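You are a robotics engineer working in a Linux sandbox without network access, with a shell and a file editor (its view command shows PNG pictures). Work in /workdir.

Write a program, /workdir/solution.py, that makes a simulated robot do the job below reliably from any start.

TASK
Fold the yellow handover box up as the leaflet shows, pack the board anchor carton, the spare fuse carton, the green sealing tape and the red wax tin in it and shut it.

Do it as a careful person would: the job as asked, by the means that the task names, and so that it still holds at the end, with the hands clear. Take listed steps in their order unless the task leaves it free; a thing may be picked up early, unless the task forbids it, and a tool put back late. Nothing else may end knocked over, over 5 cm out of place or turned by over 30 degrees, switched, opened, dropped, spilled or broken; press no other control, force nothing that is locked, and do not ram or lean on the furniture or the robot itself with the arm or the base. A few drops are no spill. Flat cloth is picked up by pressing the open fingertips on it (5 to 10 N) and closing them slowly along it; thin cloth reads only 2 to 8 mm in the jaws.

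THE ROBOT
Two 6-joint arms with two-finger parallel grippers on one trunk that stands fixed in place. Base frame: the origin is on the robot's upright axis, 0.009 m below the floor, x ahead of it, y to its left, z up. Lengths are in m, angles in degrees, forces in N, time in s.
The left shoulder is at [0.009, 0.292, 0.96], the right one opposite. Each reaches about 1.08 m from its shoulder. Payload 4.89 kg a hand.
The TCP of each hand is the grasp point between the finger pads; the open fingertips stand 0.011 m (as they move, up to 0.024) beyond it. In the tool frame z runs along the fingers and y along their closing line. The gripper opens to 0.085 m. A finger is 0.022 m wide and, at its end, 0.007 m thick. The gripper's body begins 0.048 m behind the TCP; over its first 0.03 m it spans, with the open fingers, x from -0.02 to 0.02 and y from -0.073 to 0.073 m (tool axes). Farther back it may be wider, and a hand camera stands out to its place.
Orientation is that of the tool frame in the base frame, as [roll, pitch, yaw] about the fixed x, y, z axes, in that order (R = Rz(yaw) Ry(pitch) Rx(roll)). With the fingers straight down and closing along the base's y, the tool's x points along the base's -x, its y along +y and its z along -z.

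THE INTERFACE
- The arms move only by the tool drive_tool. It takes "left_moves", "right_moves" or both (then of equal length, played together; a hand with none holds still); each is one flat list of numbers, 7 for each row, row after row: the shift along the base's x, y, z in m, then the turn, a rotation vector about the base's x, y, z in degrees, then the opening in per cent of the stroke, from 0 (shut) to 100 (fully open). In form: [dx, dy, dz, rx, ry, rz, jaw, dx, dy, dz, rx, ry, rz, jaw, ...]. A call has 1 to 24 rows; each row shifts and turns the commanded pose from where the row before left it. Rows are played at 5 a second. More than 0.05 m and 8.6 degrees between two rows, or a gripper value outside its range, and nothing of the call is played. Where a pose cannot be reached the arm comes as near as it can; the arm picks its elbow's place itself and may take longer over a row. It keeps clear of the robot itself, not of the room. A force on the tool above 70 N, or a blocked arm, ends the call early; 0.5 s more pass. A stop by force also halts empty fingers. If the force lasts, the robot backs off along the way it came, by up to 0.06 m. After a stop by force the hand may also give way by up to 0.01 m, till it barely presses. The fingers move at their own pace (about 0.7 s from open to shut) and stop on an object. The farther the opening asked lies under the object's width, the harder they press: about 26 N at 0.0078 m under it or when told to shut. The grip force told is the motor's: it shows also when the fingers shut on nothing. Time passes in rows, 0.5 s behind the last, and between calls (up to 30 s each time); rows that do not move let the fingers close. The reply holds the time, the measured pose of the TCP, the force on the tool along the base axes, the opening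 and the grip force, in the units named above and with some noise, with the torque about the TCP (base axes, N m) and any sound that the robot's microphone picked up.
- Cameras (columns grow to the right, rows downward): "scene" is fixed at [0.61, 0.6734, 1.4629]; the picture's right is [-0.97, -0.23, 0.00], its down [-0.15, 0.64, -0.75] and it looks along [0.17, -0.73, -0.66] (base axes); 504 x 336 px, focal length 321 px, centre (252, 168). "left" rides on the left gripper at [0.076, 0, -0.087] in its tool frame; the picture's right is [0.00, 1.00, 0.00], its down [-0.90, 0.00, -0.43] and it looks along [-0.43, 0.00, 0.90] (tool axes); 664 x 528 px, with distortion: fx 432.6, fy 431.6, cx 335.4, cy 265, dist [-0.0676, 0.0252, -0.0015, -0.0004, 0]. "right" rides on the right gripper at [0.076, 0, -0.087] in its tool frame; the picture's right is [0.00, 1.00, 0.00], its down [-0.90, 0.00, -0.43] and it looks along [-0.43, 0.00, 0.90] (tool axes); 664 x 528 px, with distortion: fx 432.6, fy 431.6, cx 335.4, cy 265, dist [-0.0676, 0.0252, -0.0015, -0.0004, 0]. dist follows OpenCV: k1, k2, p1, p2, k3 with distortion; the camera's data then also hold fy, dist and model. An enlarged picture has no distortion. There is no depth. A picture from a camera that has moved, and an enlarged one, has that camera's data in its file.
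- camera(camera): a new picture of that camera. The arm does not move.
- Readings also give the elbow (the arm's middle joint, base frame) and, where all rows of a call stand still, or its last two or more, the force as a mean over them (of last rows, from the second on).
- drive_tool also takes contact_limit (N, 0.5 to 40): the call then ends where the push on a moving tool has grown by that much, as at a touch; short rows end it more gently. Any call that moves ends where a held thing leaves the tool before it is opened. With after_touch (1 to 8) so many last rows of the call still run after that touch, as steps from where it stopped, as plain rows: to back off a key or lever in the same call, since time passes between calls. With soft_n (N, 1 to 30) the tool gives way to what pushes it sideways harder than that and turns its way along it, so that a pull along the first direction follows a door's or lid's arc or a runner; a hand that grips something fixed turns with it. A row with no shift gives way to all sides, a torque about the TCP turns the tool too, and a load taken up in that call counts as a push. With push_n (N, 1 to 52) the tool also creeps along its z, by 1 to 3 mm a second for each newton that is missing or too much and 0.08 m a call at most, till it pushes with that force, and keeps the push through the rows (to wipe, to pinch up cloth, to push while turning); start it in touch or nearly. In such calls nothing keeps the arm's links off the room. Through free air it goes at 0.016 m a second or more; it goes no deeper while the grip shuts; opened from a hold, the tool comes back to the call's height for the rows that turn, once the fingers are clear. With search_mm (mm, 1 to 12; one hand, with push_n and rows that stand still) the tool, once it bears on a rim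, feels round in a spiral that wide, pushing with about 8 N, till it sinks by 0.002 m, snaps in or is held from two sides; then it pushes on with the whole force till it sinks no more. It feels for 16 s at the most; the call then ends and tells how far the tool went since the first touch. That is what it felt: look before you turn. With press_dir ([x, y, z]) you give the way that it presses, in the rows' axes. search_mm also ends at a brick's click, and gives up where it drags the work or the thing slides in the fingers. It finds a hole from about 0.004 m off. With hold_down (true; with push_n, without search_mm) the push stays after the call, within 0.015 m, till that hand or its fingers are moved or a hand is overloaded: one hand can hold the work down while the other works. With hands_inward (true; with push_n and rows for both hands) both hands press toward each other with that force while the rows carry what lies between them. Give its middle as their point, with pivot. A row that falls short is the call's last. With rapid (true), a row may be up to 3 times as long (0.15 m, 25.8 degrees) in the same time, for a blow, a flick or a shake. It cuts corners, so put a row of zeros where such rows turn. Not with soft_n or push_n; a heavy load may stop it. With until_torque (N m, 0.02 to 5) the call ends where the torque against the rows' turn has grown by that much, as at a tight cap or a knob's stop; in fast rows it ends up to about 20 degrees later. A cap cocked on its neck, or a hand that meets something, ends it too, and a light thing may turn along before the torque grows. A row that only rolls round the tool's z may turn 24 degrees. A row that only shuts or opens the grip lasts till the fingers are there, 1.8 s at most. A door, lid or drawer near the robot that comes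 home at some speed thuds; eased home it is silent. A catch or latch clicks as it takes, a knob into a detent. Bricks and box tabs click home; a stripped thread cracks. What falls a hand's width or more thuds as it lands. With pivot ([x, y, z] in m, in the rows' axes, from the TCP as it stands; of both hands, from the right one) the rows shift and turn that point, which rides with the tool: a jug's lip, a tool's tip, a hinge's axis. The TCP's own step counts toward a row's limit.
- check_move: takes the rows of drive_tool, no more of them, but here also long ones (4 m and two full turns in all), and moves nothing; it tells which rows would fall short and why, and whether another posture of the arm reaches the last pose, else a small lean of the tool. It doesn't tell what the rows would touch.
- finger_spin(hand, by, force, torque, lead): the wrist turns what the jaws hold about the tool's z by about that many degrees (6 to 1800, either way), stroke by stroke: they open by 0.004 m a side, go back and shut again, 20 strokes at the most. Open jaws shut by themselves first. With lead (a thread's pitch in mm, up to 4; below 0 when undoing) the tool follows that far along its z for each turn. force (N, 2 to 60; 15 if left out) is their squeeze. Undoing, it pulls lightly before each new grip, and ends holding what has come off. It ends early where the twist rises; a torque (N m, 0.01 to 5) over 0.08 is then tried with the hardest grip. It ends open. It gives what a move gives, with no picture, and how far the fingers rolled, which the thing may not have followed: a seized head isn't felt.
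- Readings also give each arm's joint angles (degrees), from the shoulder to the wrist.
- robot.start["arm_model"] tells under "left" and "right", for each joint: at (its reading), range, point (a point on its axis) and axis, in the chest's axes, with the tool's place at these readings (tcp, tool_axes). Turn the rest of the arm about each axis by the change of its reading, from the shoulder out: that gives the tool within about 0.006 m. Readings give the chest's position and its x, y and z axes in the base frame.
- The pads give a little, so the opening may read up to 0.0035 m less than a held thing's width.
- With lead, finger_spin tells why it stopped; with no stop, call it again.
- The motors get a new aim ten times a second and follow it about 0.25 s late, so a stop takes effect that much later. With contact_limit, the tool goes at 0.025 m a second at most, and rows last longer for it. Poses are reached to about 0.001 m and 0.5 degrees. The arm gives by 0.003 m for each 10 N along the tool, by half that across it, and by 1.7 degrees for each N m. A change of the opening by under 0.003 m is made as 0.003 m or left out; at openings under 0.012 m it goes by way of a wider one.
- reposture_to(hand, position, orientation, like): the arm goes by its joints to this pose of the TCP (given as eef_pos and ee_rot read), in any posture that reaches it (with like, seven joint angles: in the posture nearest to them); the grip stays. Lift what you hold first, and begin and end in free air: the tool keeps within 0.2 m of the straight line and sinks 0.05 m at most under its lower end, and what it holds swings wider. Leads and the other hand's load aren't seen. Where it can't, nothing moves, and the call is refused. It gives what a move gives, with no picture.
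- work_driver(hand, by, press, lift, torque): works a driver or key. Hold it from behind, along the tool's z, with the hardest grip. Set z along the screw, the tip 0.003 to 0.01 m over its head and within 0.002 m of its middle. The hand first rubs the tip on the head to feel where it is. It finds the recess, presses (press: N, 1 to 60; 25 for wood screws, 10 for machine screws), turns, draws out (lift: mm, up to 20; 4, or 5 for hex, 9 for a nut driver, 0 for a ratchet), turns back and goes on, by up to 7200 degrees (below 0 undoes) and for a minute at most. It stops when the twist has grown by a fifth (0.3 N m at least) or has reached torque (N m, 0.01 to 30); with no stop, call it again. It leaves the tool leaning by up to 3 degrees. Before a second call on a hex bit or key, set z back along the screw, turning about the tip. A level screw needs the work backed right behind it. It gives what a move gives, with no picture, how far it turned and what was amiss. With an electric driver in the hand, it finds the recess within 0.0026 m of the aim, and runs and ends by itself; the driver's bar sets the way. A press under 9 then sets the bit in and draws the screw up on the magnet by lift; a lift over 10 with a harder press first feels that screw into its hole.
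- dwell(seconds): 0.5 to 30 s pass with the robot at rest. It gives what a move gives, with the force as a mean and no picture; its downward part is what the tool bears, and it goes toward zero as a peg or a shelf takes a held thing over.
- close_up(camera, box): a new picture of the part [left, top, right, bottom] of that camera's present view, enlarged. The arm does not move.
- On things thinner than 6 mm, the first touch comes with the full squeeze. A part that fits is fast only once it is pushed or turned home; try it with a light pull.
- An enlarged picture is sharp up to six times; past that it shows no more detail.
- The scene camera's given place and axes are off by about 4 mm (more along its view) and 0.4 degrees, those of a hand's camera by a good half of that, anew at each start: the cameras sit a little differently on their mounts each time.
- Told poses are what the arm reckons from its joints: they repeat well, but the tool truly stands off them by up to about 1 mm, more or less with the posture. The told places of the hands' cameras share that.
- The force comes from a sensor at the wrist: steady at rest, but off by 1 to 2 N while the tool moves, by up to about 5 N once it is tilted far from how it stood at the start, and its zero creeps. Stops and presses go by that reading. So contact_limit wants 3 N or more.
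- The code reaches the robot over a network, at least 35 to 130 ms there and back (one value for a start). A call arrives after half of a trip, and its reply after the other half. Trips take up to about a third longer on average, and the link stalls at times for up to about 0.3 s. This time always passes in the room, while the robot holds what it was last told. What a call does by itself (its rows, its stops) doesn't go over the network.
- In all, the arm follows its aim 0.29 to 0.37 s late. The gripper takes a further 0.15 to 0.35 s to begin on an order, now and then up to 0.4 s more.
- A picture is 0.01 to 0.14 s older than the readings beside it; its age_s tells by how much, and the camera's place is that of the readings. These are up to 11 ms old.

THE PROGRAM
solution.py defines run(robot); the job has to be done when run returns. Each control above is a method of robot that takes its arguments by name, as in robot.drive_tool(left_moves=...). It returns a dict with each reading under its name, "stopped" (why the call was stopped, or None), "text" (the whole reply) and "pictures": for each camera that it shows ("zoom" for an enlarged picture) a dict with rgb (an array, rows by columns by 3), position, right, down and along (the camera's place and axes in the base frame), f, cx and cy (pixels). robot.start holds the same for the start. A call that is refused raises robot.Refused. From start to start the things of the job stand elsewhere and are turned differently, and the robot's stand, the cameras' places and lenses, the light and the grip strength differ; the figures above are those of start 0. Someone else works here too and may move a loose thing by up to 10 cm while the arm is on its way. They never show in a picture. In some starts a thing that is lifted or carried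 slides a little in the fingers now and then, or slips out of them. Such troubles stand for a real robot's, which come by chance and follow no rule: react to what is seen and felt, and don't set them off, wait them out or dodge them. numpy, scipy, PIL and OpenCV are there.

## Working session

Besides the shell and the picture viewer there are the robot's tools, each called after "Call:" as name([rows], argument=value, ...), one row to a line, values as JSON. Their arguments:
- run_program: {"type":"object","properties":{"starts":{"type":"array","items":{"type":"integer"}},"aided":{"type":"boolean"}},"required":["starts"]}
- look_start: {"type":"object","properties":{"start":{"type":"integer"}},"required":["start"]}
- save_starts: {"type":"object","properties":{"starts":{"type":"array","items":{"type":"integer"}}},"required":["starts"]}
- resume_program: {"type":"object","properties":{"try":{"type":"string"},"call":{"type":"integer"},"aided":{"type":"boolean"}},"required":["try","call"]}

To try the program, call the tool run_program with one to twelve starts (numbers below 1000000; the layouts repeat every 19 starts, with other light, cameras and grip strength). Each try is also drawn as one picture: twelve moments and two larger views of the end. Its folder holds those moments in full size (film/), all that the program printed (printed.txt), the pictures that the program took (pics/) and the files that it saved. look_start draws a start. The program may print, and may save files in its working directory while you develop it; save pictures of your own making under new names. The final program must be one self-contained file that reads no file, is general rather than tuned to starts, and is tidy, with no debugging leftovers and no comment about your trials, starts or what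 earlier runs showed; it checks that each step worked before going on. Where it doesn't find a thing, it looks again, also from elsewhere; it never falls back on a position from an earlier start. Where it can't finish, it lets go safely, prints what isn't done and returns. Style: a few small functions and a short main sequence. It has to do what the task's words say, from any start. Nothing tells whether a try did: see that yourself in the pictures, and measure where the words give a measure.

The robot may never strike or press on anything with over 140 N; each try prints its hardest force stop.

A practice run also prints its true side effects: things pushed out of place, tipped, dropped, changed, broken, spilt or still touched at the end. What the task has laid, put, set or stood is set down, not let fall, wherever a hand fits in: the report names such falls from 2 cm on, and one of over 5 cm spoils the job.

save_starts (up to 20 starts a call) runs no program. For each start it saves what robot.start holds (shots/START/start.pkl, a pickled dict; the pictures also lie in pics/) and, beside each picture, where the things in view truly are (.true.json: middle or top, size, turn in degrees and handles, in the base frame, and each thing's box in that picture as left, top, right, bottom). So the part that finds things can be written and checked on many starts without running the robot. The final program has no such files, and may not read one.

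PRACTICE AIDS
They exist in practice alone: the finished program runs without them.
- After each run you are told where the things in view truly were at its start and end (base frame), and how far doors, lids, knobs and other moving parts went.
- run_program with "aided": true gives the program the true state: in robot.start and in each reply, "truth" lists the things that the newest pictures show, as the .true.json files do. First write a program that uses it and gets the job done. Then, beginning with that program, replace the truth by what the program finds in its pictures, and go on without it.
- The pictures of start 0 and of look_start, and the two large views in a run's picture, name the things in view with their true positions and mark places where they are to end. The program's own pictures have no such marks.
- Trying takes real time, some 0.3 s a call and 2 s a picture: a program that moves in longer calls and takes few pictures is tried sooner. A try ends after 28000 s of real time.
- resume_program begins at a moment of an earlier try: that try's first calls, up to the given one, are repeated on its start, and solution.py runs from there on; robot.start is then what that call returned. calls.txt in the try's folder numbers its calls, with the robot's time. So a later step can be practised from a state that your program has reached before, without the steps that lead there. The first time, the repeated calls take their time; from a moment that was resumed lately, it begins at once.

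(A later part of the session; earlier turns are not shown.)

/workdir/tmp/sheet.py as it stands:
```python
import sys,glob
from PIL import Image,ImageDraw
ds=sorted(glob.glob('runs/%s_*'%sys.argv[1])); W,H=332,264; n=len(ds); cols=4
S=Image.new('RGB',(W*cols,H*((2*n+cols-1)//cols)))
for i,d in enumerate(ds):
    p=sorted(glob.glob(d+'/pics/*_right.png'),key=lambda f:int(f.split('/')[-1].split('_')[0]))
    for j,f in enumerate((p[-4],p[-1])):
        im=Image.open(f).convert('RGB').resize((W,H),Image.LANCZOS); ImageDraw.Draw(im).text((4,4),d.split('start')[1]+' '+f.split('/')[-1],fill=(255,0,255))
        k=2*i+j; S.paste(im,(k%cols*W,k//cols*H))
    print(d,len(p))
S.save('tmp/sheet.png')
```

Call:
run_program(starts=[122,123,124,125,126,127,128,129,130,131,132,133])

```text
start 122: the program ran to its end; ended at 1396 s after 774 calls; force stops 0; side effects: none; picture: runs/069_start122/film.png
truly, at the start (base frame, m): yellow handover box middle [0.783, 0.084, 0.745], turned -18.0 degrees; board anchor carton middle [0.732, -0.255, 0.766], turned 96.0 degrees; yellow handover box inside top [0.783, 0.086, 0.746], turned -18.0 degrees; spare fuse carton middle [0.832, -0.341, 0.765], turned 102.0 degrees; green sealing tape middle [0.817, -0.242, 0.765], turned 99.0 degrees; red wax tin middle [0.747, -0.354, 0.765], turned 99.0 degrees; yellow handover box left side middle [0.67, 0.12, 0.745], turned to 0.0 degrees (shut 90.0, open 0.0); yellow handover box left front ear middle [0.633, 0.003, 0.745], turned to -0.0 degrees (shut 90.0, open 0.0); yellow handover box left back ear middle [0.708, 0.237, 0.745], turned to 0.0 degrees (shut 90.0, open 0.0); spares board middle [0.782, -0.298, 0.749], turned 99.0 degrees; yellow handover box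 front wall middle [0.745, -0.033, 0.745], turned to -0.0 degrees (shut 90.0, open 0.0); yellow handover box back wall middle [0.821, 0.201, 0.745], turned to -0.0 degrees (shut 90.0, open 0.0); yellow handover box wall top middle [0.736, -0.062, 0.745], turned to -0.0 degrees (shut 90.0, open 0.0); yellow handover box inner wall middle [0.727, -0.09, 0.745], turned to -0.0 degrees (shut 90.0, open 0.0); yellow handover box left lid wing middle [0.755, 0.35, 0.745], turned to 0.0 degrees (shut 90.0, open 0.0); yellow handover box right side middle [0.895, 0.048, 0.745], turned to 0.0 degrees (shut 90.0, open 0.0)
truly, at the end (base frame, m): yellow handover box middle [0.733, 0.071, 0.745], turned -21.0 degrees; yellow handover box wall top middle [0.7, -0.016, 0.798], turned to 93.3 degrees (shut 90.0, open 0.0); yellow handover box front wall middle [0.699, -0.02, 0.771], turned to 89.5 degrees (shut 90.0, open 0.0); yellow handover box inner wall middle [0.701, -0.013, 0.771], turned to 87.1 degrees (shut 90.0, open 0.0); yellow handover box lid flap middle [0.703, -0.009, 0.773], turned to 85.5 degrees (shut 90.0, open 0.0); yellow handover box lid middle [0.736, 0.078, 0.797], turned to 93.0 degrees (shut 90.0, open 0.0); yellow handover box left lid wing middle [0.655, 0.105, 0.776], turned to 95.4 degrees (shut 90.0, open 0.0); yellow handover box left side middle [0.647, 0.103, 0.771], turned to 89.7 degrees (shut 90.0, open 0.0); yellow handover box right lid wing middle [0.814, 0.045, 0.776], turned to 95.9 degrees (shut 90.0, open 0.0); yellow handover box right side middle [0.819, 0.039, 0.771], turned to 89.7 degrees (shut 90.0, open 0.0); yellow handover box left back ear middle [0.708, 0.181, 0.771], turned to 89.5 degrees (shut 90.0, open 0.0); spares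 board middle [0.782, -0.298, 0.749], turned 99.0 degrees; yellow handover box back wall middle [0.768, 0.162, 0.771], turned to 87.7 degrees (shut 90.0, open 0.0)
truly, parts that move: yellow handover box left side turns from 90 (shut) to 0 (open) degrees: 0 at the start, 0 to 160.1 on the way, 89.7 at the end; yellow handover box left front ear turns from 90 (shut) to 0 (open) degrees: -0 at the start, -75.6 to 139.7 on the way, 89.6 at the end; yellow handover box left back ear turns from 90 (shut) to 0 (open) degrees: 0 at the start, -75.6 to 139.7 on the way, 89.5 at the end; yellow handover box front wall turns from 90 (shut) to 0 (open) degrees: -0 at the start, -0 to 91 on the way, 89.5 at the end; yellow handover box back wall turns from 90 (shut) to 0 (open) degrees: -0 at the start, -0 to 90 on the way, 87.7 at the end; yellow handover box wall top turns from 90 (shut) to 0 (open) degrees: -0 at the start, -0 to 97.5 on the way, 93.3 at the end; yellow handover box inner wall turns from 90 (shut) to 0 (open) degrees: -0 at the start, -4.2 to 108.7 on the way, 87.1 at the end; yellow handover box left lid wing turns from 90 (shut) to 0 (open) degrees: 0 at the start, 0 to 164.8 on the way, 95.4 at the end
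The box is folded, packed and shut.

start 123: the program ran to its end; ended at 1291 s after 702 calls; force stops 0; side effects: none; picture: runs/069_start123/film.png
truly, at the start (base frame, m): yellow handover box middle [0.735, 0.304, 0.738], turned -16.0 degrees; board anchor carton middle [0.78, -0.023, 0.759], turned 57.0 degrees; yellow handover box inside top [0.735, 0.306, 0.74], turned -16.0 degrees; spare fuse carton middle [0.806, -0.152, 0.759], turned 63.0 degrees; green sealing tape middle [0.855, -0.065, 0.758], turned 60.0 degrees; red wax tin middle [0.731, -0.11, 0.759], turned 60.0 degrees; yellow handover box left front ear middle [0.588, 0.219, 0.738], turned to -0.0 degrees (shut 90.0, open 0.0); yellow handover box left side middle [0.621, 0.337, 0.738], turned to 0.0 degrees (shut 90.0, open 0.0); yellow handover box front wall middle [0.701, 0.186, 0.738], turned to -0.0 degrees (shut 90.0, open 0.0); yellow handover box wall top middle [0.693, 0.157, 0.738], turned to -0.0 degrees (shut 90.0, open 0.0); yellow handover box inner wall middle [0.684, 0.129, 0.738], turned to 0.0 degrees (shut 90.0, open 0.0); yellow handover box left back ear middle [0.655, 0.455, 0.738], turned to 0.0 degrees (shut 90.0, open 0.0); yellow handover box right front ear middle [0.814, 0.154, 0.738], turned to -0.0 degrees (shut 90.0, open 0.0); yellow handover box back wall middle [0.769, 0.423, 0.738], turned to -0.0 degrees (shut 90.0, open 0.0); yellow handover box right side middle [0.848, 0.272, 0.738], turned to 0.0 degrees (shut 90.0, open 0.0); spares board middle [0.793, -0.087, 0.743], turned 60.0 degrees
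truly, at the end (base frame, m): yellow handover box wall top middle [0.64, 0.072, 0.791], turned to 93.3 degrees (shut 90.0, open 0.0); yellow handover box front wall middle [0.639, 0.069, 0.765], turned to 89.5 degrees (shut 90.0, open 0.0); yellow handover box inner wall middle [0.641, 0.075, 0.765], turned to 87.2 degrees (shut 90.0, open 0.0); yellow handover box lid flap middle [0.642, 0.079, 0.763], turned to 84.1 degrees (shut 90.0, open 0.0); yellow handover box lid middle [0.671, 0.167, 0.788], turned to 94.3 degrees (shut 90.0, open 0.0); yellow handover box left side middle [0.581, 0.189, 0.765], turned to 89.6 degrees (shut 90.0, open 0.0); yellow handover box left lid wing middle [0.589, 0.191, 0.767], turned to 97.3 degrees (shut 90.0, open 0.0); yellow handover box right lid wing middle [0.75, 0.139, 0.767], turned to 96.1 degrees (shut 90.0, open 0.0); yellow handover box right side middle [0.756, 0.132, 0.765], turned to 89.6 degrees (shut 90.0, open 0.0); yellow handover box left back ear middle [0.638, 0.269, 0.765], turned to 89.5 degrees (shut 90.0, open 0.0); spares board middle [0.793, -0.087, 0.743], turned 60.0 degrees; yellow handover box back wall middle [0.698, 0.254, 0.765], turned to 87.8 degrees (shut 90.0, open 0.0)
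truly, parts that move: yellow handover box left front ear turns from 90 (shut) to 0 (open) degrees: -0 at the start, -77.7 to 140.1 on the way, 89.6 at the end; yellow handover box left side turns from 90 (shut) to 0 (open) degrees: 0 at the start, 0 to 160.8 on the way, 89.6 at the end; yellow handover box front wall turns from 90 (shut) to 0 (open) degrees: -0 at the start, -0.6 to 91.1 on the way, 89.5 at the end; yellow handover box wall top turns from 90 (shut) to 0 (open) degrees: -0 at the start, -0.2 to 97.5 on the way, 93.3 at the end; yellow handover box inner wall turns from 90 (shut) to 0 (open) degrees: 0 at the start, -6 to 108.8 on the way, 87.2 at the end; yellow handover box left back ear turns from 90 (shut) to 0 (open) degrees: 0 at the start, -77.6 to 139.8 on the way, 89.5 at the end; yellow handover box right front ear turns from 90 (shut) to 0 (open) degrees: -0 at the start, -73.1 to 139.8 on the way, 89.6 at the end; yellow handover box back wall turns from 90 (shut) to 0 (open) degrees: -0 at the start, -1.4 to 89.5 on the way, 87.8 at the end
The box is folded, packed and shut.

start 124: the program ran to its end; ended at 1451 s after 793 calls; force stops 0; side effects: none; picture: runs/069_start124/film.png
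truly, at the start (base frame, m): yellow handover box middle [0.832, 0.186, 0.746], turned 10.0 degrees; board anchor carton middle [0.796, -0.177, 0.767], turned -179.0 degrees; yellow handover box inside top [0.832, 0.187, 0.747], turned 10.0 degrees; spare fuse carton middle [0.889, -0.084, 0.766], turned -173.0 degrees; green sealing tape middle [0.79, -0.092, 0.766], turned -176.0 degrees; red wax tin middle [0.896, -0.17, 0.766], turned -176.0 degrees; yellow handover box left back ear middle [0.694, 0.285, 0.746], turned to 0.0 degrees (shut 90.0, open 0.0); yellow handover box left side middle [0.716, 0.165, 0.746], turned to 0.0 degrees (shut 90.0, open 0.0); yellow handover box left lid wing middle [0.683, 0.408, 0.746], turned to 0.0 degrees (shut 90.0, open 0.0); yellow handover box back wall middle [0.81, 0.307, 0.746], turned to -0.0 degrees (shut 90.0, open 0.0); yellow handover box lid middle [0.79, 0.423, 0.746], turned to -0.0 degrees (shut 90.0, open 0.0); spares board middle [0.843, -0.131, 0.75], turned -176.0 degrees; yellow handover box left front ear middle [0.738, 0.044, 0.746], turned to -0.0 degrees (shut 90.0, open 0.0); yellow handover box lid flap middle [0.769, 0.535, 0.746], turned to 0.0 degrees (shut 90.0, open 0.0); yellow handover box right back ear middle [0.927, 0.327, 0.746], turned to 0.0 degrees (shut 90.0, open 0.0); yellow handover box front wall middle [0.854, 0.064, 0.746], turned to -0.0 degrees (shut 90.0, open 0.0)
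truly, at the end (base frame, m): yellow handover box middle [0.79, 0.098, 0.746], turned 5.0 degrees; yellow handover box wall top middle [0.799, 0.005, 0.799], turned to 93.8 degrees (shut 90.0, open 0.0); yellow handover box front wall middle [0.799, 0.001, 0.773], turned to 89.5 degrees (shut 90.0, open 0.0); yellow handover box inner wall middle [0.798, 0.008, 0.772], turned to 86.7 degrees (shut 90.0, open 0.0); spares board middle [0.843, -0.131, 0.75], turned -176.0 degrees; yellow handover box lid flap middle [0.798, 0.012, 0.771], turned to 84.4 degrees (shut 90.0, open 0.0); yellow handover box lid middle [0.79, 0.105, 0.796], turned to 94.0 degrees (shut 90.0, open 0.0); yellow handover box left side middle [0.699, 0.09, 0.773], turned to 89.7 degrees (shut 90.0, open 0.0); yellow handover box left lid wing middle [0.706, 0.095, 0.775], turned to 97.3 degrees (shut 90.0, open 0.0); yellow handover box right lid wing middle [0.875, 0.109, 0.775], turned to 93.4 degrees (shut 90.0, open 0.0); yellow handover box right side middle [0.882, 0.106, 0.773], turned to 89.7 degrees (shut 90.0, open 0.0); yellow handover box left back ear middle [0.72, 0.186, 0.773], turned to 89.5 degrees (shut 90.0, open 0.0); yellow handover box back wall middle [0.782, 0.195, 0.773], turned to 87.7 degrees (shut 90.0, open 0.0)
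truly, parts that move: yellow handover box left back ear turns from 90 (shut) to 0 (open) degrees: 0 at the start, -76.6 to 139.6 on the way, 89.5 at the end; yellow handover box left side turns from 90 (shut) to 0 (open) degrees: 0 at the start, -0.1 to 160.4 on the way, 89.7 at the end; yellow handover box left lid wing turns from 90 (shut) to 0 (open) degrees: 0 at the start, -5 to 168.8 on the way, 97.3 at the end; yellow handover box back wall turns from 90 (shut) to 0 (open) degrees: -0 at the start, -0.8 to 90.2 on the way, 87.7 at the end; yellow handover box lid turns from 90 (shut) to 0 (open) degrees: -0 at the start, -0 to 94 on the way, 94 at the end; yellow handover box left front ear turns from 90 (shut) to 0 (open) degrees: -0 at the start, -76.6 to 140.6 on the way, 89.6 at the end; yellow handover box lid flap turns from 90 (shut) to 0 (open) degrees: 0 at the start, -2 to 102 on the way, 84.4 at the end; yellow handover box right back ear turns from 90 (shut) to 0 (open) degrees: 0 at the start, -71.5 to 140.3 on the way, 89.5 at the end
The box is folded, packed and shut.

start 125: the program ran to its end; ended at 1346 s after 741 calls; force stops 0; side effects: none; picture: runs/069_start125/film.png
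truly, at the start (base frame, m): yellow handover box middle [0.766, 0.308, 0.747], turned 20.0 degrees; board anchor carton middle [0.851, -0.175, 0.768], turned -120.0 degrees; yellow handover box inside top [0.766, 0.309, 0.749], turned 20.0 degrees; spare fuse carton middle [0.821, -0.046, 0.768], turned -114.0 degrees; green sealing tape middle [0.775, -0.135, 0.767], turned -117.0 degrees; red wax tin middle [0.897, -0.086, 0.768], turned -117.0 degrees; yellow handover box left back ear middle [0.613, 0.382, 0.747], turned to 0.0 degrees (shut 90.0, open 0.0); yellow handover box left side middle [0.655, 0.267, 0.747], turned to 0.0 degrees (shut 90.0, open 0.0); yellow handover box back wall middle [0.723, 0.423, 0.747], turned to -0.0 degrees (shut 90.0, open 0.0); yellow handover box left lid wing middle [0.58, 0.5, 0.747], turned to 0.0 degrees (shut 90.0, open 0.0); yellow handover box lid middle [0.682, 0.534, 0.747], turned to 0.0 degrees (shut 90.0, open 0.0); yellow handover box left front ear middle [0.698, 0.152, 0.747], turned to -0.0 degrees (shut 90.0, open 0.0); yellow handover box right back ear middle [0.834, 0.464, 0.747], turned to 0.0 degrees (shut 90.0, open 0.0); yellow handover box front wall middle [0.809, 0.192, 0.747], turned to -0.0 degrees (shut 90.0, open 0.0); yellow handover box right side middle [0.877, 0.349, 0.747], turned to 0.0 degrees (shut 90.0, open 0.0); yellow handover box right lid wing middle [0.782, 0.575, 0.747], turned to 0.0 degrees (shut 90.0, open 0.0)
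truly, at the end (base frame, m): yellow handover box middle [0.69, 0.188, 0.747], turned 13.0 degrees; yellow handover box wall top middle [0.711, 0.097, 0.8], turned to 93.8 degrees (shut 90.0, open 0.0); yellow handover box front wall middle [0.711, 0.093, 0.774], turned to 89.5 degrees (shut 90.0, open 0.0); yellow handover box inner wall middle [0.71, 0.1, 0.774], turned to 86.7 degrees (shut 90.0, open 0.0); yellow handover box lid flap middle [0.709, 0.104, 0.772], turned to 84.0 degrees (shut 90.0, open 0.0); yellow handover box lid middle [0.688, 0.195, 0.797], turned to 94.3 degrees (shut 90.0, open 0.0); spares board middle [0.836, -0.11, 0.752], turned -117.0 degrees; yellow handover box left side middle [0.6, 0.167, 0.774], turned to 89.7 degrees (shut 90.0, open 0.0); yellow handover box left lid wing middle [0.606, 0.173, 0.776], turned to 96.3 degrees (shut 90.0, open 0.0); yellow handover box left back ear middle [0.608, 0.265, 0.774], turned to 89.5 degrees (shut 90.0, open 0.0); yellow handover box right lid wing middle [0.772, 0.211, 0.776], turned to 94.9 degrees (shut 90.0, open 0.0); yellow handover box right side middle [0.779, 0.208, 0.774], turned to 89.7 degrees (shut 90.0, open 0.0); yellow handover box back wall middle [0.668, 0.283, 0.774], turned to 87.8 degrees (shut 90.0, open 0.0)
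truly, parts that move: yellow handover box left back ear turns from 90 (shut) to 0 (open) degrees: 0 at the start, -75.6 to 140.4 on the way, 89.5 at the end; yellow handover box left side turns from 90 (shut) to 0 (open) degrees: 0 at the start, 0 to 160.2 on the way, 89.7 at the end; yellow handover box back wall turns from 90 (shut) to 0 (open) degrees: -0 at the start, -1.1 to 90.4 on the way, 87.8 at the end; yellow handover box left lid wing turns from 90 (shut) to 0 (open) degrees: 0 at the start, -0.9 to 166.6 on the way, 96.3 at the end; yellow handover box lid turns from 90 (shut) to 0 (open) degrees: 0 at the start, -0.2 to 94.3 on the way, 94.3 at the end; yellow handover box left front ear turns from 90 (shut) to 0 (open) degrees: -0 at the start, -75.7 to 140.7 on the way, 89.6 at the end; yellow handover box right back ear turns from 90 (shut) to 0 (open) degrees: 0 at the start, -72.4 to 140.3 on the way, 89.7 at the end; yellow handover box front wall turns from 90 (shut) to 0 (open) degrees: -0 at the start, -0.4 to 90.5 on the way, 89.5 at the end
The box is folded, packed and shut.

start 126: the program ran to its end; ended at 1280 s after 707 calls; force stops 0; side effects: none; picture: runs/069_start126/film.png
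truly, at the start (base frame, m): yellow handover box middle [0.778, 0.253, 0.74], turned 24.0 degrees; board anchor carton middle [0.797, -0.259, 0.761], turned -129.0 degrees; yellow handover box inside top [0.777, 0.255, 0.741], turned 24.0 degrees; spare fuse carton middle [0.787, -0.128, 0.76], turned -123.0 degrees; green sealing tape middle [0.728, -0.208, 0.76], turned -126.0 degrees; red wax tin middle [0.856, -0.178, 0.76], turned -126.0 degrees; spares board middle [0.792, -0.193, 0.744], turned -126.0 degrees; yellow handover box left side middle [0.67, 0.205, 0.74], turned to 0.0 degrees (shut 90.0, open 0.0); yellow handover box left front ear middle [0.72, 0.093, 0.74], turned to -0.0 degrees (shut 90.0, open 0.0); yellow handover box left back ear middle [0.62, 0.317, 0.74], turned to 0.0 degrees (shut 90.0, open 0.0); yellow handover box front wall middle [0.828, 0.141, 0.74], turned to -0.0 degrees (shut 90.0, open 0.0); yellow handover box back wall middle [0.727, 0.366, 0.74], turned to -0.0 degrees (shut 90.0, open 0.0); yellow handover box wall top middle [0.84, 0.114, 0.74], turned to -0.0 degrees (shut 90.0, open 0.0); yellow handover box inner wall middle [0.853, 0.087, 0.74], turned to -0.0 degrees (shut 90.0, open 0.0); yellow handover box right side middle [0.886, 0.302, 0.74], turned to -0.0 degrees (shut 90.0, open 0.0); yellow handover box left lid wing middle [0.579, 0.432, 0.74], turned to 0.0 degrees (shut 90.0, open 0.0)
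truly, at the end (base frame, m): yellow handover box middle [0.772, 0.104, 0.74], turned 20.0 degrees; yellow handover box wall top middle [0.804, 0.016, 0.793], turned to 93.8 degrees (shut 90.0, open 0.0); spares board middle [0.792, -0.193, 0.744], turned -126.0 degrees; yellow handover box front wall middle [0.805, 0.013, 0.767], turned to 89.5 degrees (shut 90.0, open 0.0); yellow handover box inner wall middle [0.802, 0.019, 0.766], turned to 86.7 degrees (shut 90.0, open 0.0); yellow handover box lid flap middle [0.801, 0.023, 0.766], turned to 84.5 degrees (shut 90.0, open 0.0); yellow handover box lid middle [0.769, 0.11, 0.79], turned to 93.9 degrees (shut 90.0, open 0.0); yellow handover box left side middle [0.686, 0.073, 0.767], turned to 89.7 degrees (shut 90.0, open 0.0); yellow handover box left lid wing middle [0.691, 0.079, 0.769], turned to 97.4 degrees (shut 90.0, open 0.0); yellow handover box right lid wing middle [0.85, 0.137, 0.769], turned to 96.3 degrees (shut 90.0, open 0.0); yellow handover box right side middle [0.858, 0.135, 0.767], turned to 89.7 degrees (shut 90.0, open 0.0); yellow handover box left back ear middle [0.681, 0.17, 0.767], turned to 89.5 degrees (shut 90.0, open 0.0); yellow handover box back wall middle [0.738, 0.196, 0.767], turned to 87.7 degrees (shut 90.0, open 0.0)
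truly, parts that move: yellow handover box left side turns from 90 (shut) to 0 (open) degrees: 0 at the start, 0 to 160.4 on the way, 89.7 at the end; yellow handover box left front ear turns from 90 (shut) to 0 (open) degrees: -0 at the start, -76.5 to 140.2 on the way, 89.6 at the end; yellow handover box left back ear turns from 90 (shut) to 0 (open) degrees: 0 at the start, -76.4 to 139.8 on the way, 89.5 at the end; yellow handover box front wall turns from 90 (shut) to 0 (open) degrees: -0 at the start, -0.4 to 90.7 on the way, 89.5 at the end; yellow handover box back wall turns from 90 (shut) to 0 (open) degrees: -0 at the start, -0.2 to 89.8 on the way, 87.7 at the end; yellow handover box wall top turns from 90 (shut) to 0 (open) degrees: -0 at the start, -0.2 to 98 on the way, 93.8 at the end; yellow handover box inner wall turns from 90 (shut) to 0 (open) degrees: -0 at the start, -6 to 109.6 on the way, 86.7 at the end; yellow handover box right side turns from 90 (shut) to 0 (open) degrees: -0 at the start, -0 to 159.4 on the way, 89.7 at the end
The box is folded, packed and shut.

start 127: the program ran to its end; ended at 1198 s after 670 calls; force stops 0; side effects: none; picture: runs/069_start127/film.png
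truly, at the start (base frame, m): yellow handover box middle [0.797, 0.029, 0.745], turned 1.0 degrees; board anchor carton middle [0.869, -0.442, 0.766], turned -104.0 degrees; yellow handover box inside top [0.797, 0.031, 0.747], turned 1.0 degrees; spare fuse carton middle [0.805, -0.327, 0.766], turned -98.0 degrees; green sealing tape middle [0.785, -0.425, 0.765], turned -101.0 degrees; red wax tin middle [0.889, -0.344, 0.766], turned -101.0 degrees; yellow handover box left back ear middle [0.677, 0.149, 0.745], turned to 0.0 degrees (shut 90.0, open 0.0); spares board middle [0.837, -0.384, 0.75], turned -101.0 degrees; yellow handover box left side middle [0.679, 0.027, 0.745], turned to 0.0 degrees (shut 90.0, open 0.0); yellow handover box left front ear middle [0.681, -0.096, 0.745], turned to -0.0 degrees (shut 90.0, open 0.0); yellow handover box left lid wing middle [0.685, 0.272, 0.745], turned to 0.0 degrees (shut 90.0, open 0.0); yellow handover box inner wall middle [0.8, -0.154, 0.745], turned to 0.0 degrees (shut 90.0, open 0.0); yellow handover box back wall middle [0.795, 0.152, 0.745], turned to -0.0 degrees (shut 90.0, open 0.0); yellow handover box wall top middle [0.799, -0.124, 0.745], turned to -0.0 degrees (shut 90.0, open 0.0)
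truly, at the end (base frame, m): yellow handover box middle [0.747, 0.037, 0.745], turned -1.0 degrees; yellow handover box wall top middle [0.745, -0.057, 0.798], turned to 93.6 degrees (shut 90.0, open 0.0); yellow handover box front wall middle [0.745, -0.06, 0.772], turned to 89.5 degrees (shut 90.0, open 0.0); yellow handover box inner wall middle [0.745, -0.054, 0.772], turned to 86.8 degrees (shut 90.0, open 0.0); yellow handover box lid flap middle [0.745, -0.049, 0.774], turned to 85.4 degrees (shut 90.0, open 0.0); yellow handover box lid middle [0.747, 0.044, 0.797], turned to 93.0 degrees (shut 90.0, open 0.0); yellow handover box left lid wing middle [0.662, 0.043, 0.776], turned to 96.3 degrees (shut 90.0, open 0.0); yellow handover box left side middle [0.655, 0.039, 0.772], turned to 89.7 degrees (shut 90.0, open 0.0); yellow handover box right lid wing middle [0.832, 0.038, 0.776], turned to 96.5 degrees (shut 90.0, open 0.0); yellow handover box right side middle [0.839, 0.034, 0.772], turned to 89.7 degrees (shut 90.0, open 0.0); yellow handover box left back ear middle [0.687, 0.132, 0.772], turned to 89.5 degrees (shut 90.0, open 0.0); spares board middle [0.837, -0.384, 0.75], turned -101.0 degrees; yellow handover box back wall middle [0.749, 0.134, 0.772], turned to 87.7 degrees (shut 90.0, open 0.0)
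truly, parts that move: yellow handover box left back ear turns from 90 (shut) to 0 (open) degrees: 0 at the start, -76.8 to 140.1 on the way, 89.5 at the end; yellow handover box left side turns from 90 (shut) to 0 (open) degrees: 0 at the start, 0 to 160.5 on the way, 89.7 at the end; yellow handover box left front ear turns from 90 (shut) to 0 (open) degrees: -0 at the start, -76.8 to 139.9 on the way, 89.6 at the end; yellow handover box left lid wing turns from 90 (shut) to 0 (open) degrees: 0 at the start, -4.3 to 166.2 on the way, 96.3 at the end; yellow handover box inner wall turns from 90 (shut) to 0 (open) degrees: 0 at the start, -6.6 to 109.1 on the way, 86.8 at the end; yellow handover box back wall turns from 90 (shut) to 0 (open) degrees: -0 at the start, -0 to 90.5 on the way, 87.7 at the end; yellow handover box wall top turns from 90 (shut) to 0 (open) degrees: -0 at the start, -0 to 97.5 on the way, 93.6 at the end; yellow handover box lid turns from 90 (shut) to 0 (open) degrees: 0 at the start, 0 to 93.1 on the way, 93 at the end
The box is folded, packed and shut.

start 128: the program ran to its end; ended at 1300 s after 685 calls; force stops 0; side effects: none; picture: runs/069_start128/film.png
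truly, at the start (base frame, m): yellow handover box middle [0.825, -0.033, 0.746], turned 5.0 degrees; board anchor carton middle [0.886, -0.405, 0.767], turned -62.0 degrees; yellow handover box inside top [0.825, -0.031, 0.748], turned 5.0 degrees; spare fuse carton middle [0.761, -0.363, 0.767], turned -56.0 degrees; green sealing tape middle [0.812, -0.449, 0.766], turned -59.0 degrees; red wax tin middle [0.835, -0.319, 0.767], turned -59.0 degrees; yellow handover box left back ear middle [0.698, 0.08, 0.746], turned to 0.0 degrees (shut 90.0, open 0.0); spares board middle [0.824, -0.384, 0.751], turned -59.0 degrees; yellow handover box left side middle [0.707, -0.042, 0.746], turned to 0.0 degrees (shut 90.0, open 0.0); yellow handover box left lid wing middle [0.698, 0.203, 0.746], turned to 0.0 degrees (shut 90.0, open 0.0); yellow handover box left front ear middle [0.717, -0.164, 0.746], turned to -0.0 degrees (shut 90.0, open 0.0); yellow handover box back wall middle [0.815, 0.09, 0.746], turned to -0.0 degrees (shut 90.0, open 0.0); yellow handover box inner wall middle [0.84, -0.214, 0.746], turned to -0.0 degrees (shut 90.0, open 0.0); yellow handover box wall top middle [0.837, -0.185, 0.746], turned to -0.0 degrees (shut 90.0, open 0.0); yellow handover box lid middle [0.806, 0.208, 0.746], turned to 0.0 degrees (shut 90.0, open 0.0); yellow handover box front wall middle [0.835, -0.155, 0.746], turned to -0.0 degrees (shut 90.0, open 0.0)
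truly, at the end (base frame, m): yellow handover box middle [0.732, 0.016, 0.746], turned 0.0 degrees; yellow handover box wall top middle [0.733, -0.078, 0.799], turned to 93.6 degrees (shut 90.0, open 0.0); yellow handover box front wall middle [0.733, -0.081, 0.773], turned to 89.5 degrees (shut 90.0, open 0.0); yellow handover box inner wall middle [0.733, -0.075, 0.773], turned to 86.9 degrees (shut 90.0, open 0.0); yellow handover box lid flap middle [0.732, -0.07, 0.775], turned to 85.4 degrees (shut 90.0, open 0.0); yellow handover box lid middle [0.732, 0.023, 0.798], turned to 93.0 degrees (shut 90.0, open 0.0); yellow handover box left lid wing middle [0.648, 0.019, 0.777], turned to 98.1 degrees (shut 90.0, open 0.0); yellow handover box left side middle [0.64, 0.015, 0.773], turned to 89.6 degrees (shut 90.0, open 0.0); yellow handover box right lid wing middle [0.817, 0.02, 0.777], turned to 95.2 degrees (shut 90.0, open 0.0); yellow handover box right side middle [0.823, 0.016, 0.773], turned to 89.6 degrees (shut 90.0, open 0.0); spares board middle [0.824, -0.384, 0.751], turned -59.0 degrees; yellow handover box left back ear middle [0.669, 0.109, 0.773], turned to 89.5 degrees (shut 90.0, open 0.0); yellow handover box back wall middle [0.731, 0.113, 0.773], turned to 87.7 degrees (shut 90.0, open 0.0)
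truly, parts that move: yellow handover box left back ear turns from 90 (shut) to 0 (open) degrees: 0 at the start, -77.1 to 140.1 on the way, 89.5 at the end; yellow handover box left side turns from 90 (shut) to 0 (open) degrees: 0 at the start, 0 to 160.6 on the way, 89.6 at the end; yellow handover box left lid wing turns from 90 (shut) to 0 (open) degrees: 0 at the start, -0.2 to 169.9 on the way, 98.1 at the end; yellow handover box left front ear turns from 90 (shut) to 0 (open) degrees: -0 at the start, -77.1 to 139.7 on the way, 89.6 at the end; yellow handover box back wall turns from 90 (shut) to 0 (open) degrees: -0 at the start, -0 to 90.5 on the way, 87.7 at the end; yellow handover box inner wall turns from 90 (shut) to 0 (open) degrees: -0 at the start, -4.1 to 108.9 on the way, 86.9 at the end; yellow handover box wall top turns from 90 (shut) to 0 (open) degrees: -0 at the start, -0 to 98.2 on the way, 93.6 at the end; yellow handover box lid turns from 90 (shut) to 0 (open) degrees: 0 at the start, 0 to 93.1 on the way, 93 at the end
The box is folded, packed and shut.

start 129: the program ran to its end; ended at 1353 s after 746 calls; force stops 0; side effects: none; picture: runs/069_start129/film.png
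truly, at the start (base frame, m): yellow handover box middle [0.78, 0.358, 0.743], turned 8.0 degrees; board anchor carton middle [0.92, -0.052, 0.764], turned 2.0 degrees; yellow handover box inside top [0.779, 0.36, 0.745], turned 8.0 degrees; spare fuse carton middle [0.828, -0.146, 0.764], turned 8.0 degrees; green sealing tape middle [0.927, -0.138, 0.763], turned 5.0 degrees; red wax tin middle [0.821, -0.06, 0.764], turned 5.0 degrees; yellow handover box left front ear middle [0.68, 0.22, 0.743], turned to -0.0 degrees (shut 90.0, open 0.0); yellow handover box left side middle [0.663, 0.342, 0.743], turned to 0.0 degrees (shut 90.0, open 0.0); yellow handover box left back ear middle [0.645, 0.463, 0.743], turned to 0.0 degrees (shut 90.0, open 0.0); yellow handover box front wall middle [0.797, 0.236, 0.743], turned to -0.0 degrees (shut 90.0, open 0.0); yellow handover box wall top middle [0.801, 0.207, 0.743], turned to -0.0 degrees (shut 90.0, open 0.0); yellow handover box inner wall middle [0.805, 0.178, 0.743], turned to -0.0 degrees (shut 90.0, open 0.0)
truly, at the end (base frame, m): yellow handover box middle [0.722, 0.151, 0.743], turned 4.0 degrees; yellow handover box wall top middle [0.728, 0.057, 0.796], turned to 93.3 degrees (shut 90.0, open 0.0); yellow handover box front wall middle [0.728, 0.054, 0.77], turned to 89.5 degrees (shut 90.0, open 0.0); yellow handover box inner wall middle [0.728, 0.061, 0.77], turned to 87.1 degrees (shut 90.0, open 0.0); yellow handover box lid flap middle [0.728, 0.065, 0.771], turned to 84.9 degrees (shut 90.0, open 0.0); yellow handover box lid middle [0.721, 0.158, 0.795], turned to 93.5 degrees (shut 90.0, open 0.0); yellow handover box left lid wing middle [0.637, 0.149, 0.774], turned to 97.7 degrees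 (shut 90.0, open 0.0); yellow handover box left side middle [0.63, 0.144, 0.77], turned to 89.6 degrees (shut 90.0, open 0.0); spares board middle [0.874, -0.099, 0.748], turned 5.0 degrees; yellow handover box right lid wing middle [0.806, 0.16, 0.774], turned to 95.5 degrees (shut 90.0, open 0.0); yellow handover box right side middle [0.813, 0.157, 0.77], turned to 89.6 degrees (shut 90.0, open 0.0); yellow handover box left back ear middle [0.653, 0.24, 0.77], turned to 89.5 degrees (shut 90.0, open 0.0); yellow handover box back wall middle [0.715, 0.248, 0.77], turned to 87.7 degrees (shut 90.0, open 0.0)
truly, parts that move: yellow handover box left front ear turns from 90 (shut) to 0 (open) degrees: -0 at the start, -78.2 to 140.2 on the way, 89.6 at the end; yellow handover box left side turns from 90 (shut) to 0 (open) degrees: 0 at the start, -0.1 to 160.9 on the way, 89.6 at the end; yellow handover box left back ear turns from 90 (shut) to 0 (open) degrees: 0 at the start, -78.1 to 140.1 on the way, 89.5 at the end; yellow handover box front wall turns from 90 (shut) to 0 (open) degrees: -0 at the start, -0.1 to 91.1 on the way, 89.5 at the end; yellow handover box wall top turns from 90 (shut) to 0 (open) degrees: -0 at the start, -0.2 to 97.9 on the way, 93.3 at the end; yellow handover box inner wall turns from 90 (shut) to 0 (open) degrees: -0 at the start, -1 to 109.6 on the way, 87.1 at the end; yellow handover box left lid wing turns from 90 (shut) to 0 (open) degrees: 0 at the start, -0.1 to 169.2 on the way, 97.7 at the end; yellow handover box lid turns from 90 (shut) to 0 (open) degrees: 0 at the start, 0 to 93.5 on the way, 93.5 at the end
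The box is folded, packed and shut.

start 130: the program ran to its end; ended at 1383 s after 789 calls; force stops 0; side effects: none; picture: runs/069_start130/film.png
truly, at the start (base frame, m): yellow handover box middle [0.734, 0.382, 0.752], turned 1.0 degrees; board anchor carton middle [0.842, 0.035, 0.773], turned 43.0 degrees; yellow handover box inside top [0.734, 0.384, 0.753], turned 1.0 degrees; spare fuse carton middle [0.836, -0.097, 0.772], turned 49.0 degrees; green sealing tape middle [0.905, -0.024, 0.772], turned 46.0 degrees; red wax tin middle [0.773, -0.037, 0.772], turned 46.0 degrees; yellow handover box left front ear middle [0.62, 0.257, 0.752], turned to -0.0 degrees (shut 90.0, open 0.0); yellow handover box left side middle [0.616, 0.379, 0.752], turned to 0.0 degrees (shut 90.0, open 0.0); yellow handover box front wall middle [0.738, 0.259, 0.752], turned to -0.0 degrees (shut 90.0, open 0.0); yellow handover box wall top middle [0.738, 0.229, 0.752], turned to -0.0 degrees (shut 90.0, open 0.0); yellow handover box inner wall middle [0.739, 0.2, 0.752], turned to -0.0 degrees (shut 90.0, open 0.0); yellow handover box left back ear middle [0.613, 0.502, 0.752], turned to 0.0 degrees (shut 90.0, open 0.0); spares board middle [0.839, -0.031, 0.756], turned 46.0 degrees; yellow handover box back wall middle [0.731, 0.506, 0.752], turned to -0.0 degrees (shut 90.0, open 0.0); yellow handover box right front ear middle [0.855, 0.263, 0.752], turned to -0.0 degrees (shut 90.0, open 0.0); yellow handover box right side middle [0.853, 0.385, 0.752], turned to 0.0 degrees (shut 90.0, open 0.0)
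truly, at the end (base frame, m): yellow handover box middle [0.652, 0.186, 0.752], turned -3.0 degrees; yellow handover box wall top middle [0.647, 0.093, 0.805], turned to 92.7 degrees (shut 90.0, open 0.0); yellow handover box front wall middle [0.647, 0.09, 0.778], turned to 89.5 degrees (shut 90.0, open 0.0); yellow handover box inner wall middle [0.647, 0.096, 0.778], turned to 87.7 degrees (shut 90.0, open 0.0); yellow handover box lid flap middle [0.647, 0.101, 0.781], turned to 85.5 degrees (shut 90.0, open 0.0); yellow handover box lid middle [0.653, 0.194, 0.804], turned to 93.0 degrees (shut 90.0, open 0.0); yellow handover box left lid wing middle [0.567, 0.195, 0.783], turned to 95.2 degrees (shut 90.0, open 0.0); yellow handover box left side middle [0.561, 0.192, 0.778], turned to 89.6 degrees (shut 90.0, open 0.0); yellow handover box right lid wing middle [0.737, 0.185, 0.783], turned to 96.1 degrees (shut 90.0, open 0.0); yellow handover box right side middle [0.744, 0.181, 0.778], turned to 89.6 degrees (shut 90.0, open 0.0); yellow handover box left back ear middle [0.595, 0.283, 0.779], turned to 89.5 degrees (shut 90.0, open 0.0); spares board middle [0.839, -0.031, 0.756], turned 46.0 degrees; yellow handover box back wall middle [0.658, 0.284, 0.778], turned to 87.7 degrees (shut 90.0, open 0.0)
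truly, parts that move: yellow handover box left front ear turns from 90 (shut) to 0 (open) degrees: -0 at the start, -76.9 to 140.3 on the way, 89.6 at the end; yellow handover box left side turns from 90 (shut) to 0 (open) degrees: 0 at the start, 0 to 160.5 on the way, 89.6 at the end; yellow handover box front wall turns from 90 (shut) to 0 (open) degrees: -0 at the start, -0.1 to 90.8 on the way, 89.5 at the end; yellow handover box wall top turns from 90 (shut) to 0 (open) degrees: -0 at the start, -0.2 to 98.3 on the way, 92.7 at the end; yellow handover box inner wall turns from 90 (shut) to 0 (open) degrees: -0 at the start, -4.9 to 109.5 on the way, 87.7 at the end; yellow handover box left back ear turns from 90 (shut) to 0 (open) degrees: 0 at the start, -76.9 to 140.3 on the way, 89.5 at the end; yellow handover box back wall turns from 90 (shut) to 0 (open) degrees: -0 at the start, -0.7 to 90.5 on the way, 87.7 at the end; yellow handover box right front ear turns from 90 (shut) to 0 (open) degrees: -0 at the start, -72.2 to 139.6 on the way, 89.6 at the end
The box is folded, packed and shut.

start 131: the program ran to its end; ended at 1263 s after 712 calls; force stops 0; side effects: none; picture: runs/069_start131/film.png
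truly, at the start (base frame, m): yellow handover box middle [0.81, 0.142, 0.741], turned -11.0 degrees; board anchor carton middle [0.966, -0.265, 0.762], turned -5.0 degrees; yellow handover box inside top [0.81, 0.144, 0.742], turned -11.0 degrees; spare fuse carton middle [0.863, -0.348, 0.761], turned 1.0 degrees; green sealing tape middle [0.963, -0.351, 0.761], turned -2.0 degrees; red wax tin middle [0.866, -0.262, 0.761], turned -2.0 degrees; yellow handover box left side middle [0.694, 0.165, 0.741], turned to 0.0 degrees (shut 90.0, open 0.0); yellow handover box left front ear middle [0.671, 0.044, 0.741], turned to -0.0 degrees (shut 90.0, open 0.0); yellow handover box left back ear middle [0.718, 0.285, 0.741], turned to 0.0 degrees (shut 90.0, open 0.0); yellow handover box front wall middle [0.787, 0.021, 0.741], turned to -0.0 degrees (shut 90.0, open 0.0); yellow handover box wall top middle [0.781, -0.008, 0.741], turned to -0.0 degrees (shut 90.0, open 0.0); yellow handover box inner wall middle [0.775, -0.037, 0.741], turned to -0.0 degrees (shut 90.0, open 0.0); yellow handover box back wall middle [0.834, 0.263, 0.741], turned to -0.0 degrees (shut 90.0, open 0.0); spares board middle [0.915, -0.306, 0.745], turned -2.0 degrees; yellow handover box left lid wing middle [0.751, 0.403, 0.741], turned to 0.0 degrees (shut 90.0, open 0.0)
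truly, at the end (base frame, m): yellow handover box middle [0.74, 0.096, 0.741], turned -15.0 degrees; yellow handover box wall top middle [0.715, 0.006, 0.794], turned to 93.5 degrees (shut 90.0, open 0.0); yellow handover box front wall middle [0.714, 0.003, 0.767], turned to 89.5 degrees (shut 90.0, open 0.0); yellow handover box inner wall middle [0.716, 0.009, 0.767], turned to 87.0 degrees (shut 90.0, open 0.0); yellow handover box lid flap middle [0.717, 0.013, 0.769], turned to 85.5 degrees (shut 90.0, open 0.0); yellow handover box lid middle [0.742, 0.103, 0.793], turned to 93.0 degrees (shut 90.0, open 0.0); yellow handover box left lid wing middle [0.659, 0.122, 0.772], turned to 94.8 degrees (shut 90.0, open 0.0); yellow handover box left side middle [0.651, 0.12, 0.767], turned to 89.7 degrees (shut 90.0, open 0.0); yellow handover box right lid wing middle [0.823, 0.077, 0.772], turned to 94.7 degrees (shut 90.0, open 0.0); yellow handover box right side middle [0.828, 0.072, 0.767], turned to 89.7 degrees (shut 90.0, open 0.0); yellow handover box left back ear middle [0.705, 0.203, 0.767], turned to 89.5 degrees (shut 90.0, open 0.0); yellow handover box back wall middle [0.766, 0.19, 0.767], turned to 87.7 degrees (shut 90.0, open 0.0); spares board middle [0.915, -0.306, 0.745], turned -2.0 degrees
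truly, parts that move: yellow handover box left side turns from 90 (shut) to 0 (open) degrees: 0 at the start, 0 to 160.6 on the way, 89.7 at the end; yellow handover box left front ear turns from 90 (shut) to 0 (open) degrees: -0 at the start, -77.2 to 140.1 on the way, 89.6 at the end; yellow handover box left back ear turns from 90 (shut) to 0 (open) degrees: 0 at the start, -77.2 to 139.8 on the way, 89.5 at the end; yellow handover box front wall turns from 90 (shut) to 0 (open) degrees: -0 at the start, -0 to 90.7 on the way, 89.5 at the end; yellow handover box wall top turns from 90 (shut) to 0 (open) degrees: -0 at the start, -0 to 98.1 on the way, 93.5 at the end; yellow handover box inner wall turns from 90 (shut) to 0 (open) degrees: -0 at the start, -6 to 108.8 on the way, 87 at the end; yellow handover box back wall turns from 90 (shut) to 0 (open) degrees: -0 at the start, -0.1 to 90 on the way, 87.7 at the end; yellow handover box left lid wing turns from 90 (shut) to 0 (open) degrees: 0 at the start, 0 to 164.8 on the way, 94.8 at the end
The box is folded, packed and shut.

start 132: the program ran to its end; ended at 1393 s after 802 calls; force stops 0; side effects: none; picture: runs/069_start132/film.png
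truly, at the start (base frame, m): yellow handover box middle [0.713, 0.386, 0.747], turned 20.0 degrees; board anchor carton middle [0.809, -0.029, 0.768], turned 90.0 degrees; yellow handover box inside top [0.712, 0.388, 0.748], turned 20.0 degrees; spare fuse carton middle [0.9, -0.124, 0.767], turned 96.0 degrees; green sealing tape middle [0.895, -0.024, 0.767], turned 93.0 degrees; red wax tin middle [0.814, -0.129, 0.767], turned 93.0 degrees; yellow handover box left side middle [0.602, 0.345, 0.747], turned to 0.0 degrees (shut 90.0, open 0.0); yellow handover box left front ear middle [0.644, 0.23, 0.747], turned to -0.0 degrees (shut 90.0, open 0.0); yellow handover box left back ear middle [0.56, 0.461, 0.747], turned to 0.0 degrees (shut 90.0, open 0.0); yellow handover box front wall middle [0.755, 0.27, 0.747], turned to -0.0 degrees (shut 90.0, open 0.0); yellow handover box back wall middle [0.67, 0.502, 0.747], turned to -0.0 degrees (shut 90.0, open 0.0); yellow handover box wall top middle [0.766, 0.242, 0.747], turned to -0.0 degrees (shut 90.0, open 0.0); yellow handover box inner wall middle [0.776, 0.215, 0.747], turned to -0.0 degrees (shut 90.0, open 0.0); yellow handover box right side middle [0.824, 0.427, 0.747], turned to 0.0 degrees (shut 90.0, open 0.0); yellow handover box left lid wing middle [0.527, 0.579, 0.747], turned to 0.0 degrees (shut 90.0, open 0.0); yellow handover box right front ear middle [0.866, 0.312, 0.747], turned to -0.0 degrees (shut 90.0, open 0.0)
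truly, at the end (base frame, m): yellow handover box middle [0.679, 0.206, 0.747], turned 15.0 degrees; yellow handover box wall top middle [0.704, 0.116, 0.8], turned to 94.0 degrees (shut 90.0, open 0.0); yellow handover box front wall middle [0.704, 0.113, 0.774], turned to 89.5 degrees (shut 90.0, open 0.0); yellow handover box inner wall middle [0.703, 0.119, 0.773], turned to 86.4 degrees (shut 90.0, open 0.0); yellow handover box lid flap middle [0.702, 0.124, 0.776], turned to 85.4 degrees (shut 90.0, open 0.0); yellow handover box lid middle [0.677, 0.213, 0.799], turned to 93.1 degrees (shut 90.0, open 0.0); yellow handover box left lid wing middle [0.596, 0.188, 0.778], turned to 96.6 degrees (shut 90.0, open 0.0); yellow handover box left side middle [0.591, 0.182, 0.774], turned to 89.7 degrees (shut 90.0, open 0.0); spares board middle [0.854, -0.076, 0.751], turned 93.0 degrees; yellow handover box left back ear middle [0.594, 0.28, 0.774], turned to 89.5 degrees (shut 90.0, open 0.0); yellow handover box right lid wing middle [0.76, 0.232, 0.778], turned to 95.5 degrees (shut 90.0, open 0.0); yellow handover box right side middle [0.767, 0.23, 0.774], turned to 89.7 degrees (shut 90.0, open 0.0); yellow handover box back wall middle [0.653, 0.301, 0.774], turned to 87.7 degrees (shut 90.0, open 0.0)
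truly, parts that move: yellow handover box left side turns from 90 (shut) to 0 (open) degrees: 0 at the start, 0 to 161 on the way, 89.7 at the end; yellow handover box left front ear turns from 90 (shut) to 0 (open) degrees: -0 at the start, -78.4 to 140 on the way, 89.6 at the end; yellow handover box left back ear turns from 90 (shut) to 0 (open) degrees: 0 at the start, -78.3 to 140 on the way, 89.5 at the end; yellow handover box front wall turns from 90 (shut) to 0 (open) degrees: -0 at the start, -0.1 to 90.7 on the way, 89.5 at the end; yellow handover box back wall turns from 90 (shut) to 0 (open) degrees: -0 at the start, -0.4 to 88.9 on the way, 87.7 at the end; yellow handover box wall top turns from 90 (shut) to 0 (open) degrees: -0 at the start, -0.2 to 98.3 on the way, 94 at the end; yellow handover box inner wall turns from 90 (shut) to 0 (open) degrees: -0 at the start, -4.3 to 109 on the way, 86.4 at the end; yellow handover box right side turns from 90 (shut) to 0 (open) degrees: 0 at the start, 0 to 158.5 on the way, 89.7 at the end
The box is folded, packed and shut.

start 133: the program ran to its end; ended at 1444 s after 817 calls; force stops 0; side effects: none; picture: runs/069_start133/film.png
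truly, at the start (base frame, m): yellow handover box middle [0.763, -0.014, 0.75], turned -22.0 degrees; board anchor carton middle [0.739, -0.327, 0.771], turned 46.0 degrees; yellow handover box inside top [0.764, -0.012, 0.752], turned -22.0 degrees; spare fuse carton middle [0.739, -0.459, 0.771], turned 52.0 degrees; green sealing tape middle [0.804, -0.383, 0.77], turned 49.0 degrees; red wax tin middle [0.674, -0.403, 0.771], turned 49.0 degrees; yellow handover box left side middle [0.654, 0.031, 0.75], turned to 0.0 degrees (shut 90.0, open 0.0); yellow handover box left front ear middle [0.608, -0.082, 0.75], turned to -0.0 degrees (shut 90.0, open 0.0); yellow handover box left back ear middle [0.7, 0.144, 0.75], turned to 0.0 degrees (shut 90.0, open 0.0); yellow handover box front wall middle [0.716, -0.128, 0.75], turned to -0.0 degrees (shut 90.0, open 0.0); yellow handover box wall top middle [0.705, -0.155, 0.75], turned to -0.0 degrees (shut 90.0, open 0.0); yellow handover box inner wall middle [0.694, -0.183, 0.75], turned to -0.0 degrees (shut 90.0, open 0.0); yellow handover box back wall middle [0.81, 0.1, 0.75], turned to -0.0 degrees (shut 90.0, open 0.0); yellow handover box left lid wing middle [0.756, 0.254, 0.75], turned to 0.0 degrees (shut 90.0, open 0.0); spares board middle [0.739, -0.393, 0.755], turned 49.0 degrees
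truly, at the end (base frame, m): yellow handover box middle [0.705, 0.008, 0.75], turned -26.0 degrees; yellow handover box wall top middle [0.664, -0.076, 0.803], turned to 93.5 degrees (shut 90.0, open 0.0); yellow handover box front wall middle [0.662, -0.079, 0.777], turned to 89.5 degrees (shut 90.0, open 0.0); yellow handover box inner wall middle [0.665, -0.073, 0.777], turned to 87.0 degrees (shut 90.0, open 0.0); yellow handover box lid flap middle [0.667, -0.069, 0.776], turned to 84.6 degrees (shut 90.0, open 0.0); yellow handover box lid middle [0.708, 0.014, 0.801], turned to 93.8 degrees (shut 90.0, open 0.0); yellow handover box left side middle [0.622, 0.048, 0.777], turned to 89.7 degrees (shut 90.0, open 0.0); yellow handover box left lid wing middle [0.629, 0.049, 0.78], turned to 92.5 degrees (shut 90.0, open 0.0); yellow handover box right lid wing middle [0.783, -0.026, 0.78], turned to 94.6 degrees (shut 90.0, open 0.0); yellow handover box right side middle [0.787, -0.032, 0.777], turned to 89.7 degrees (shut 90.0, open 0.0); yellow handover box left back ear middle [0.689, 0.119, 0.777], turned to 89.5 degrees (shut 90.0, open 0.0); yellow handover box back wall middle [0.747, 0.095, 0.777], turned to 87.7 degrees (shut 90.0, open 0.0); spares board middle [0.739, -0.393, 0.755], turned 49.0 degrees
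truly, parts that move: yellow handover box left side turns from 90 (shut) to 0 (open) degrees: 0 at the start, 0 to 160.4 on the way, 89.7 at the end; yellow handover box left front ear turns from 90 (shut) to 0 (open) degrees: -0 at the start, -76.5 to 140.1 on the way, 89.6 at the end; yellow handover box left back ear turns from 90 (shut) to 0 (open) degrees: 0 at the start, -76.5 to 139.8 on the way, 89.5 at the end; yellow handover box front wall turns from 90 (shut) to 0 (open) degrees: -0 at the start, -0 to 90.5 on the way, 89.5 at the end; yellow handover box wall top turns from 90 (shut) to 0 (open) degrees: -0 at the start, -0 to 97.3 on the way, 93.5 at the end; yellow handover box inner wall turns from 90 (shut) to 0 (open) degrees: -0 at the start, -4.9 to 109.4 on the way, 87 at the end; yellow handover box back wall turns from 90 (shut) to 0 (open) degrees: -0 at the start, -0 to 88.8 on the way, 87.7 at the end; yellow handover box left lid wing turns from 90 (shut) to 0 (open) degrees: 0 at the start, 0 to 162.4 on the way, 92.5 at the end
The box is folded, packed and shut.
```

```bash
cd /workdir && cmp solution.py old/solution_069.py && echo same && python3 tmp/sheet.py 069 && ls -la tmp/sheet.png
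```

```text
same
runs/069_start122 31
runs/069_start123 32
runs/069_start124 35
runs/069_start125 31
runs/069_start126 31
runs/069_start127 30
runs/069_start128 31
runs/069_start129 35
runs/069_start130 36
runs/069_start131 33
runs/069_start132 41
runs/069_start133 30
-rw-r--r-- 1 agent agent 3200036 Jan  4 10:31 tmp/sheet.png
```

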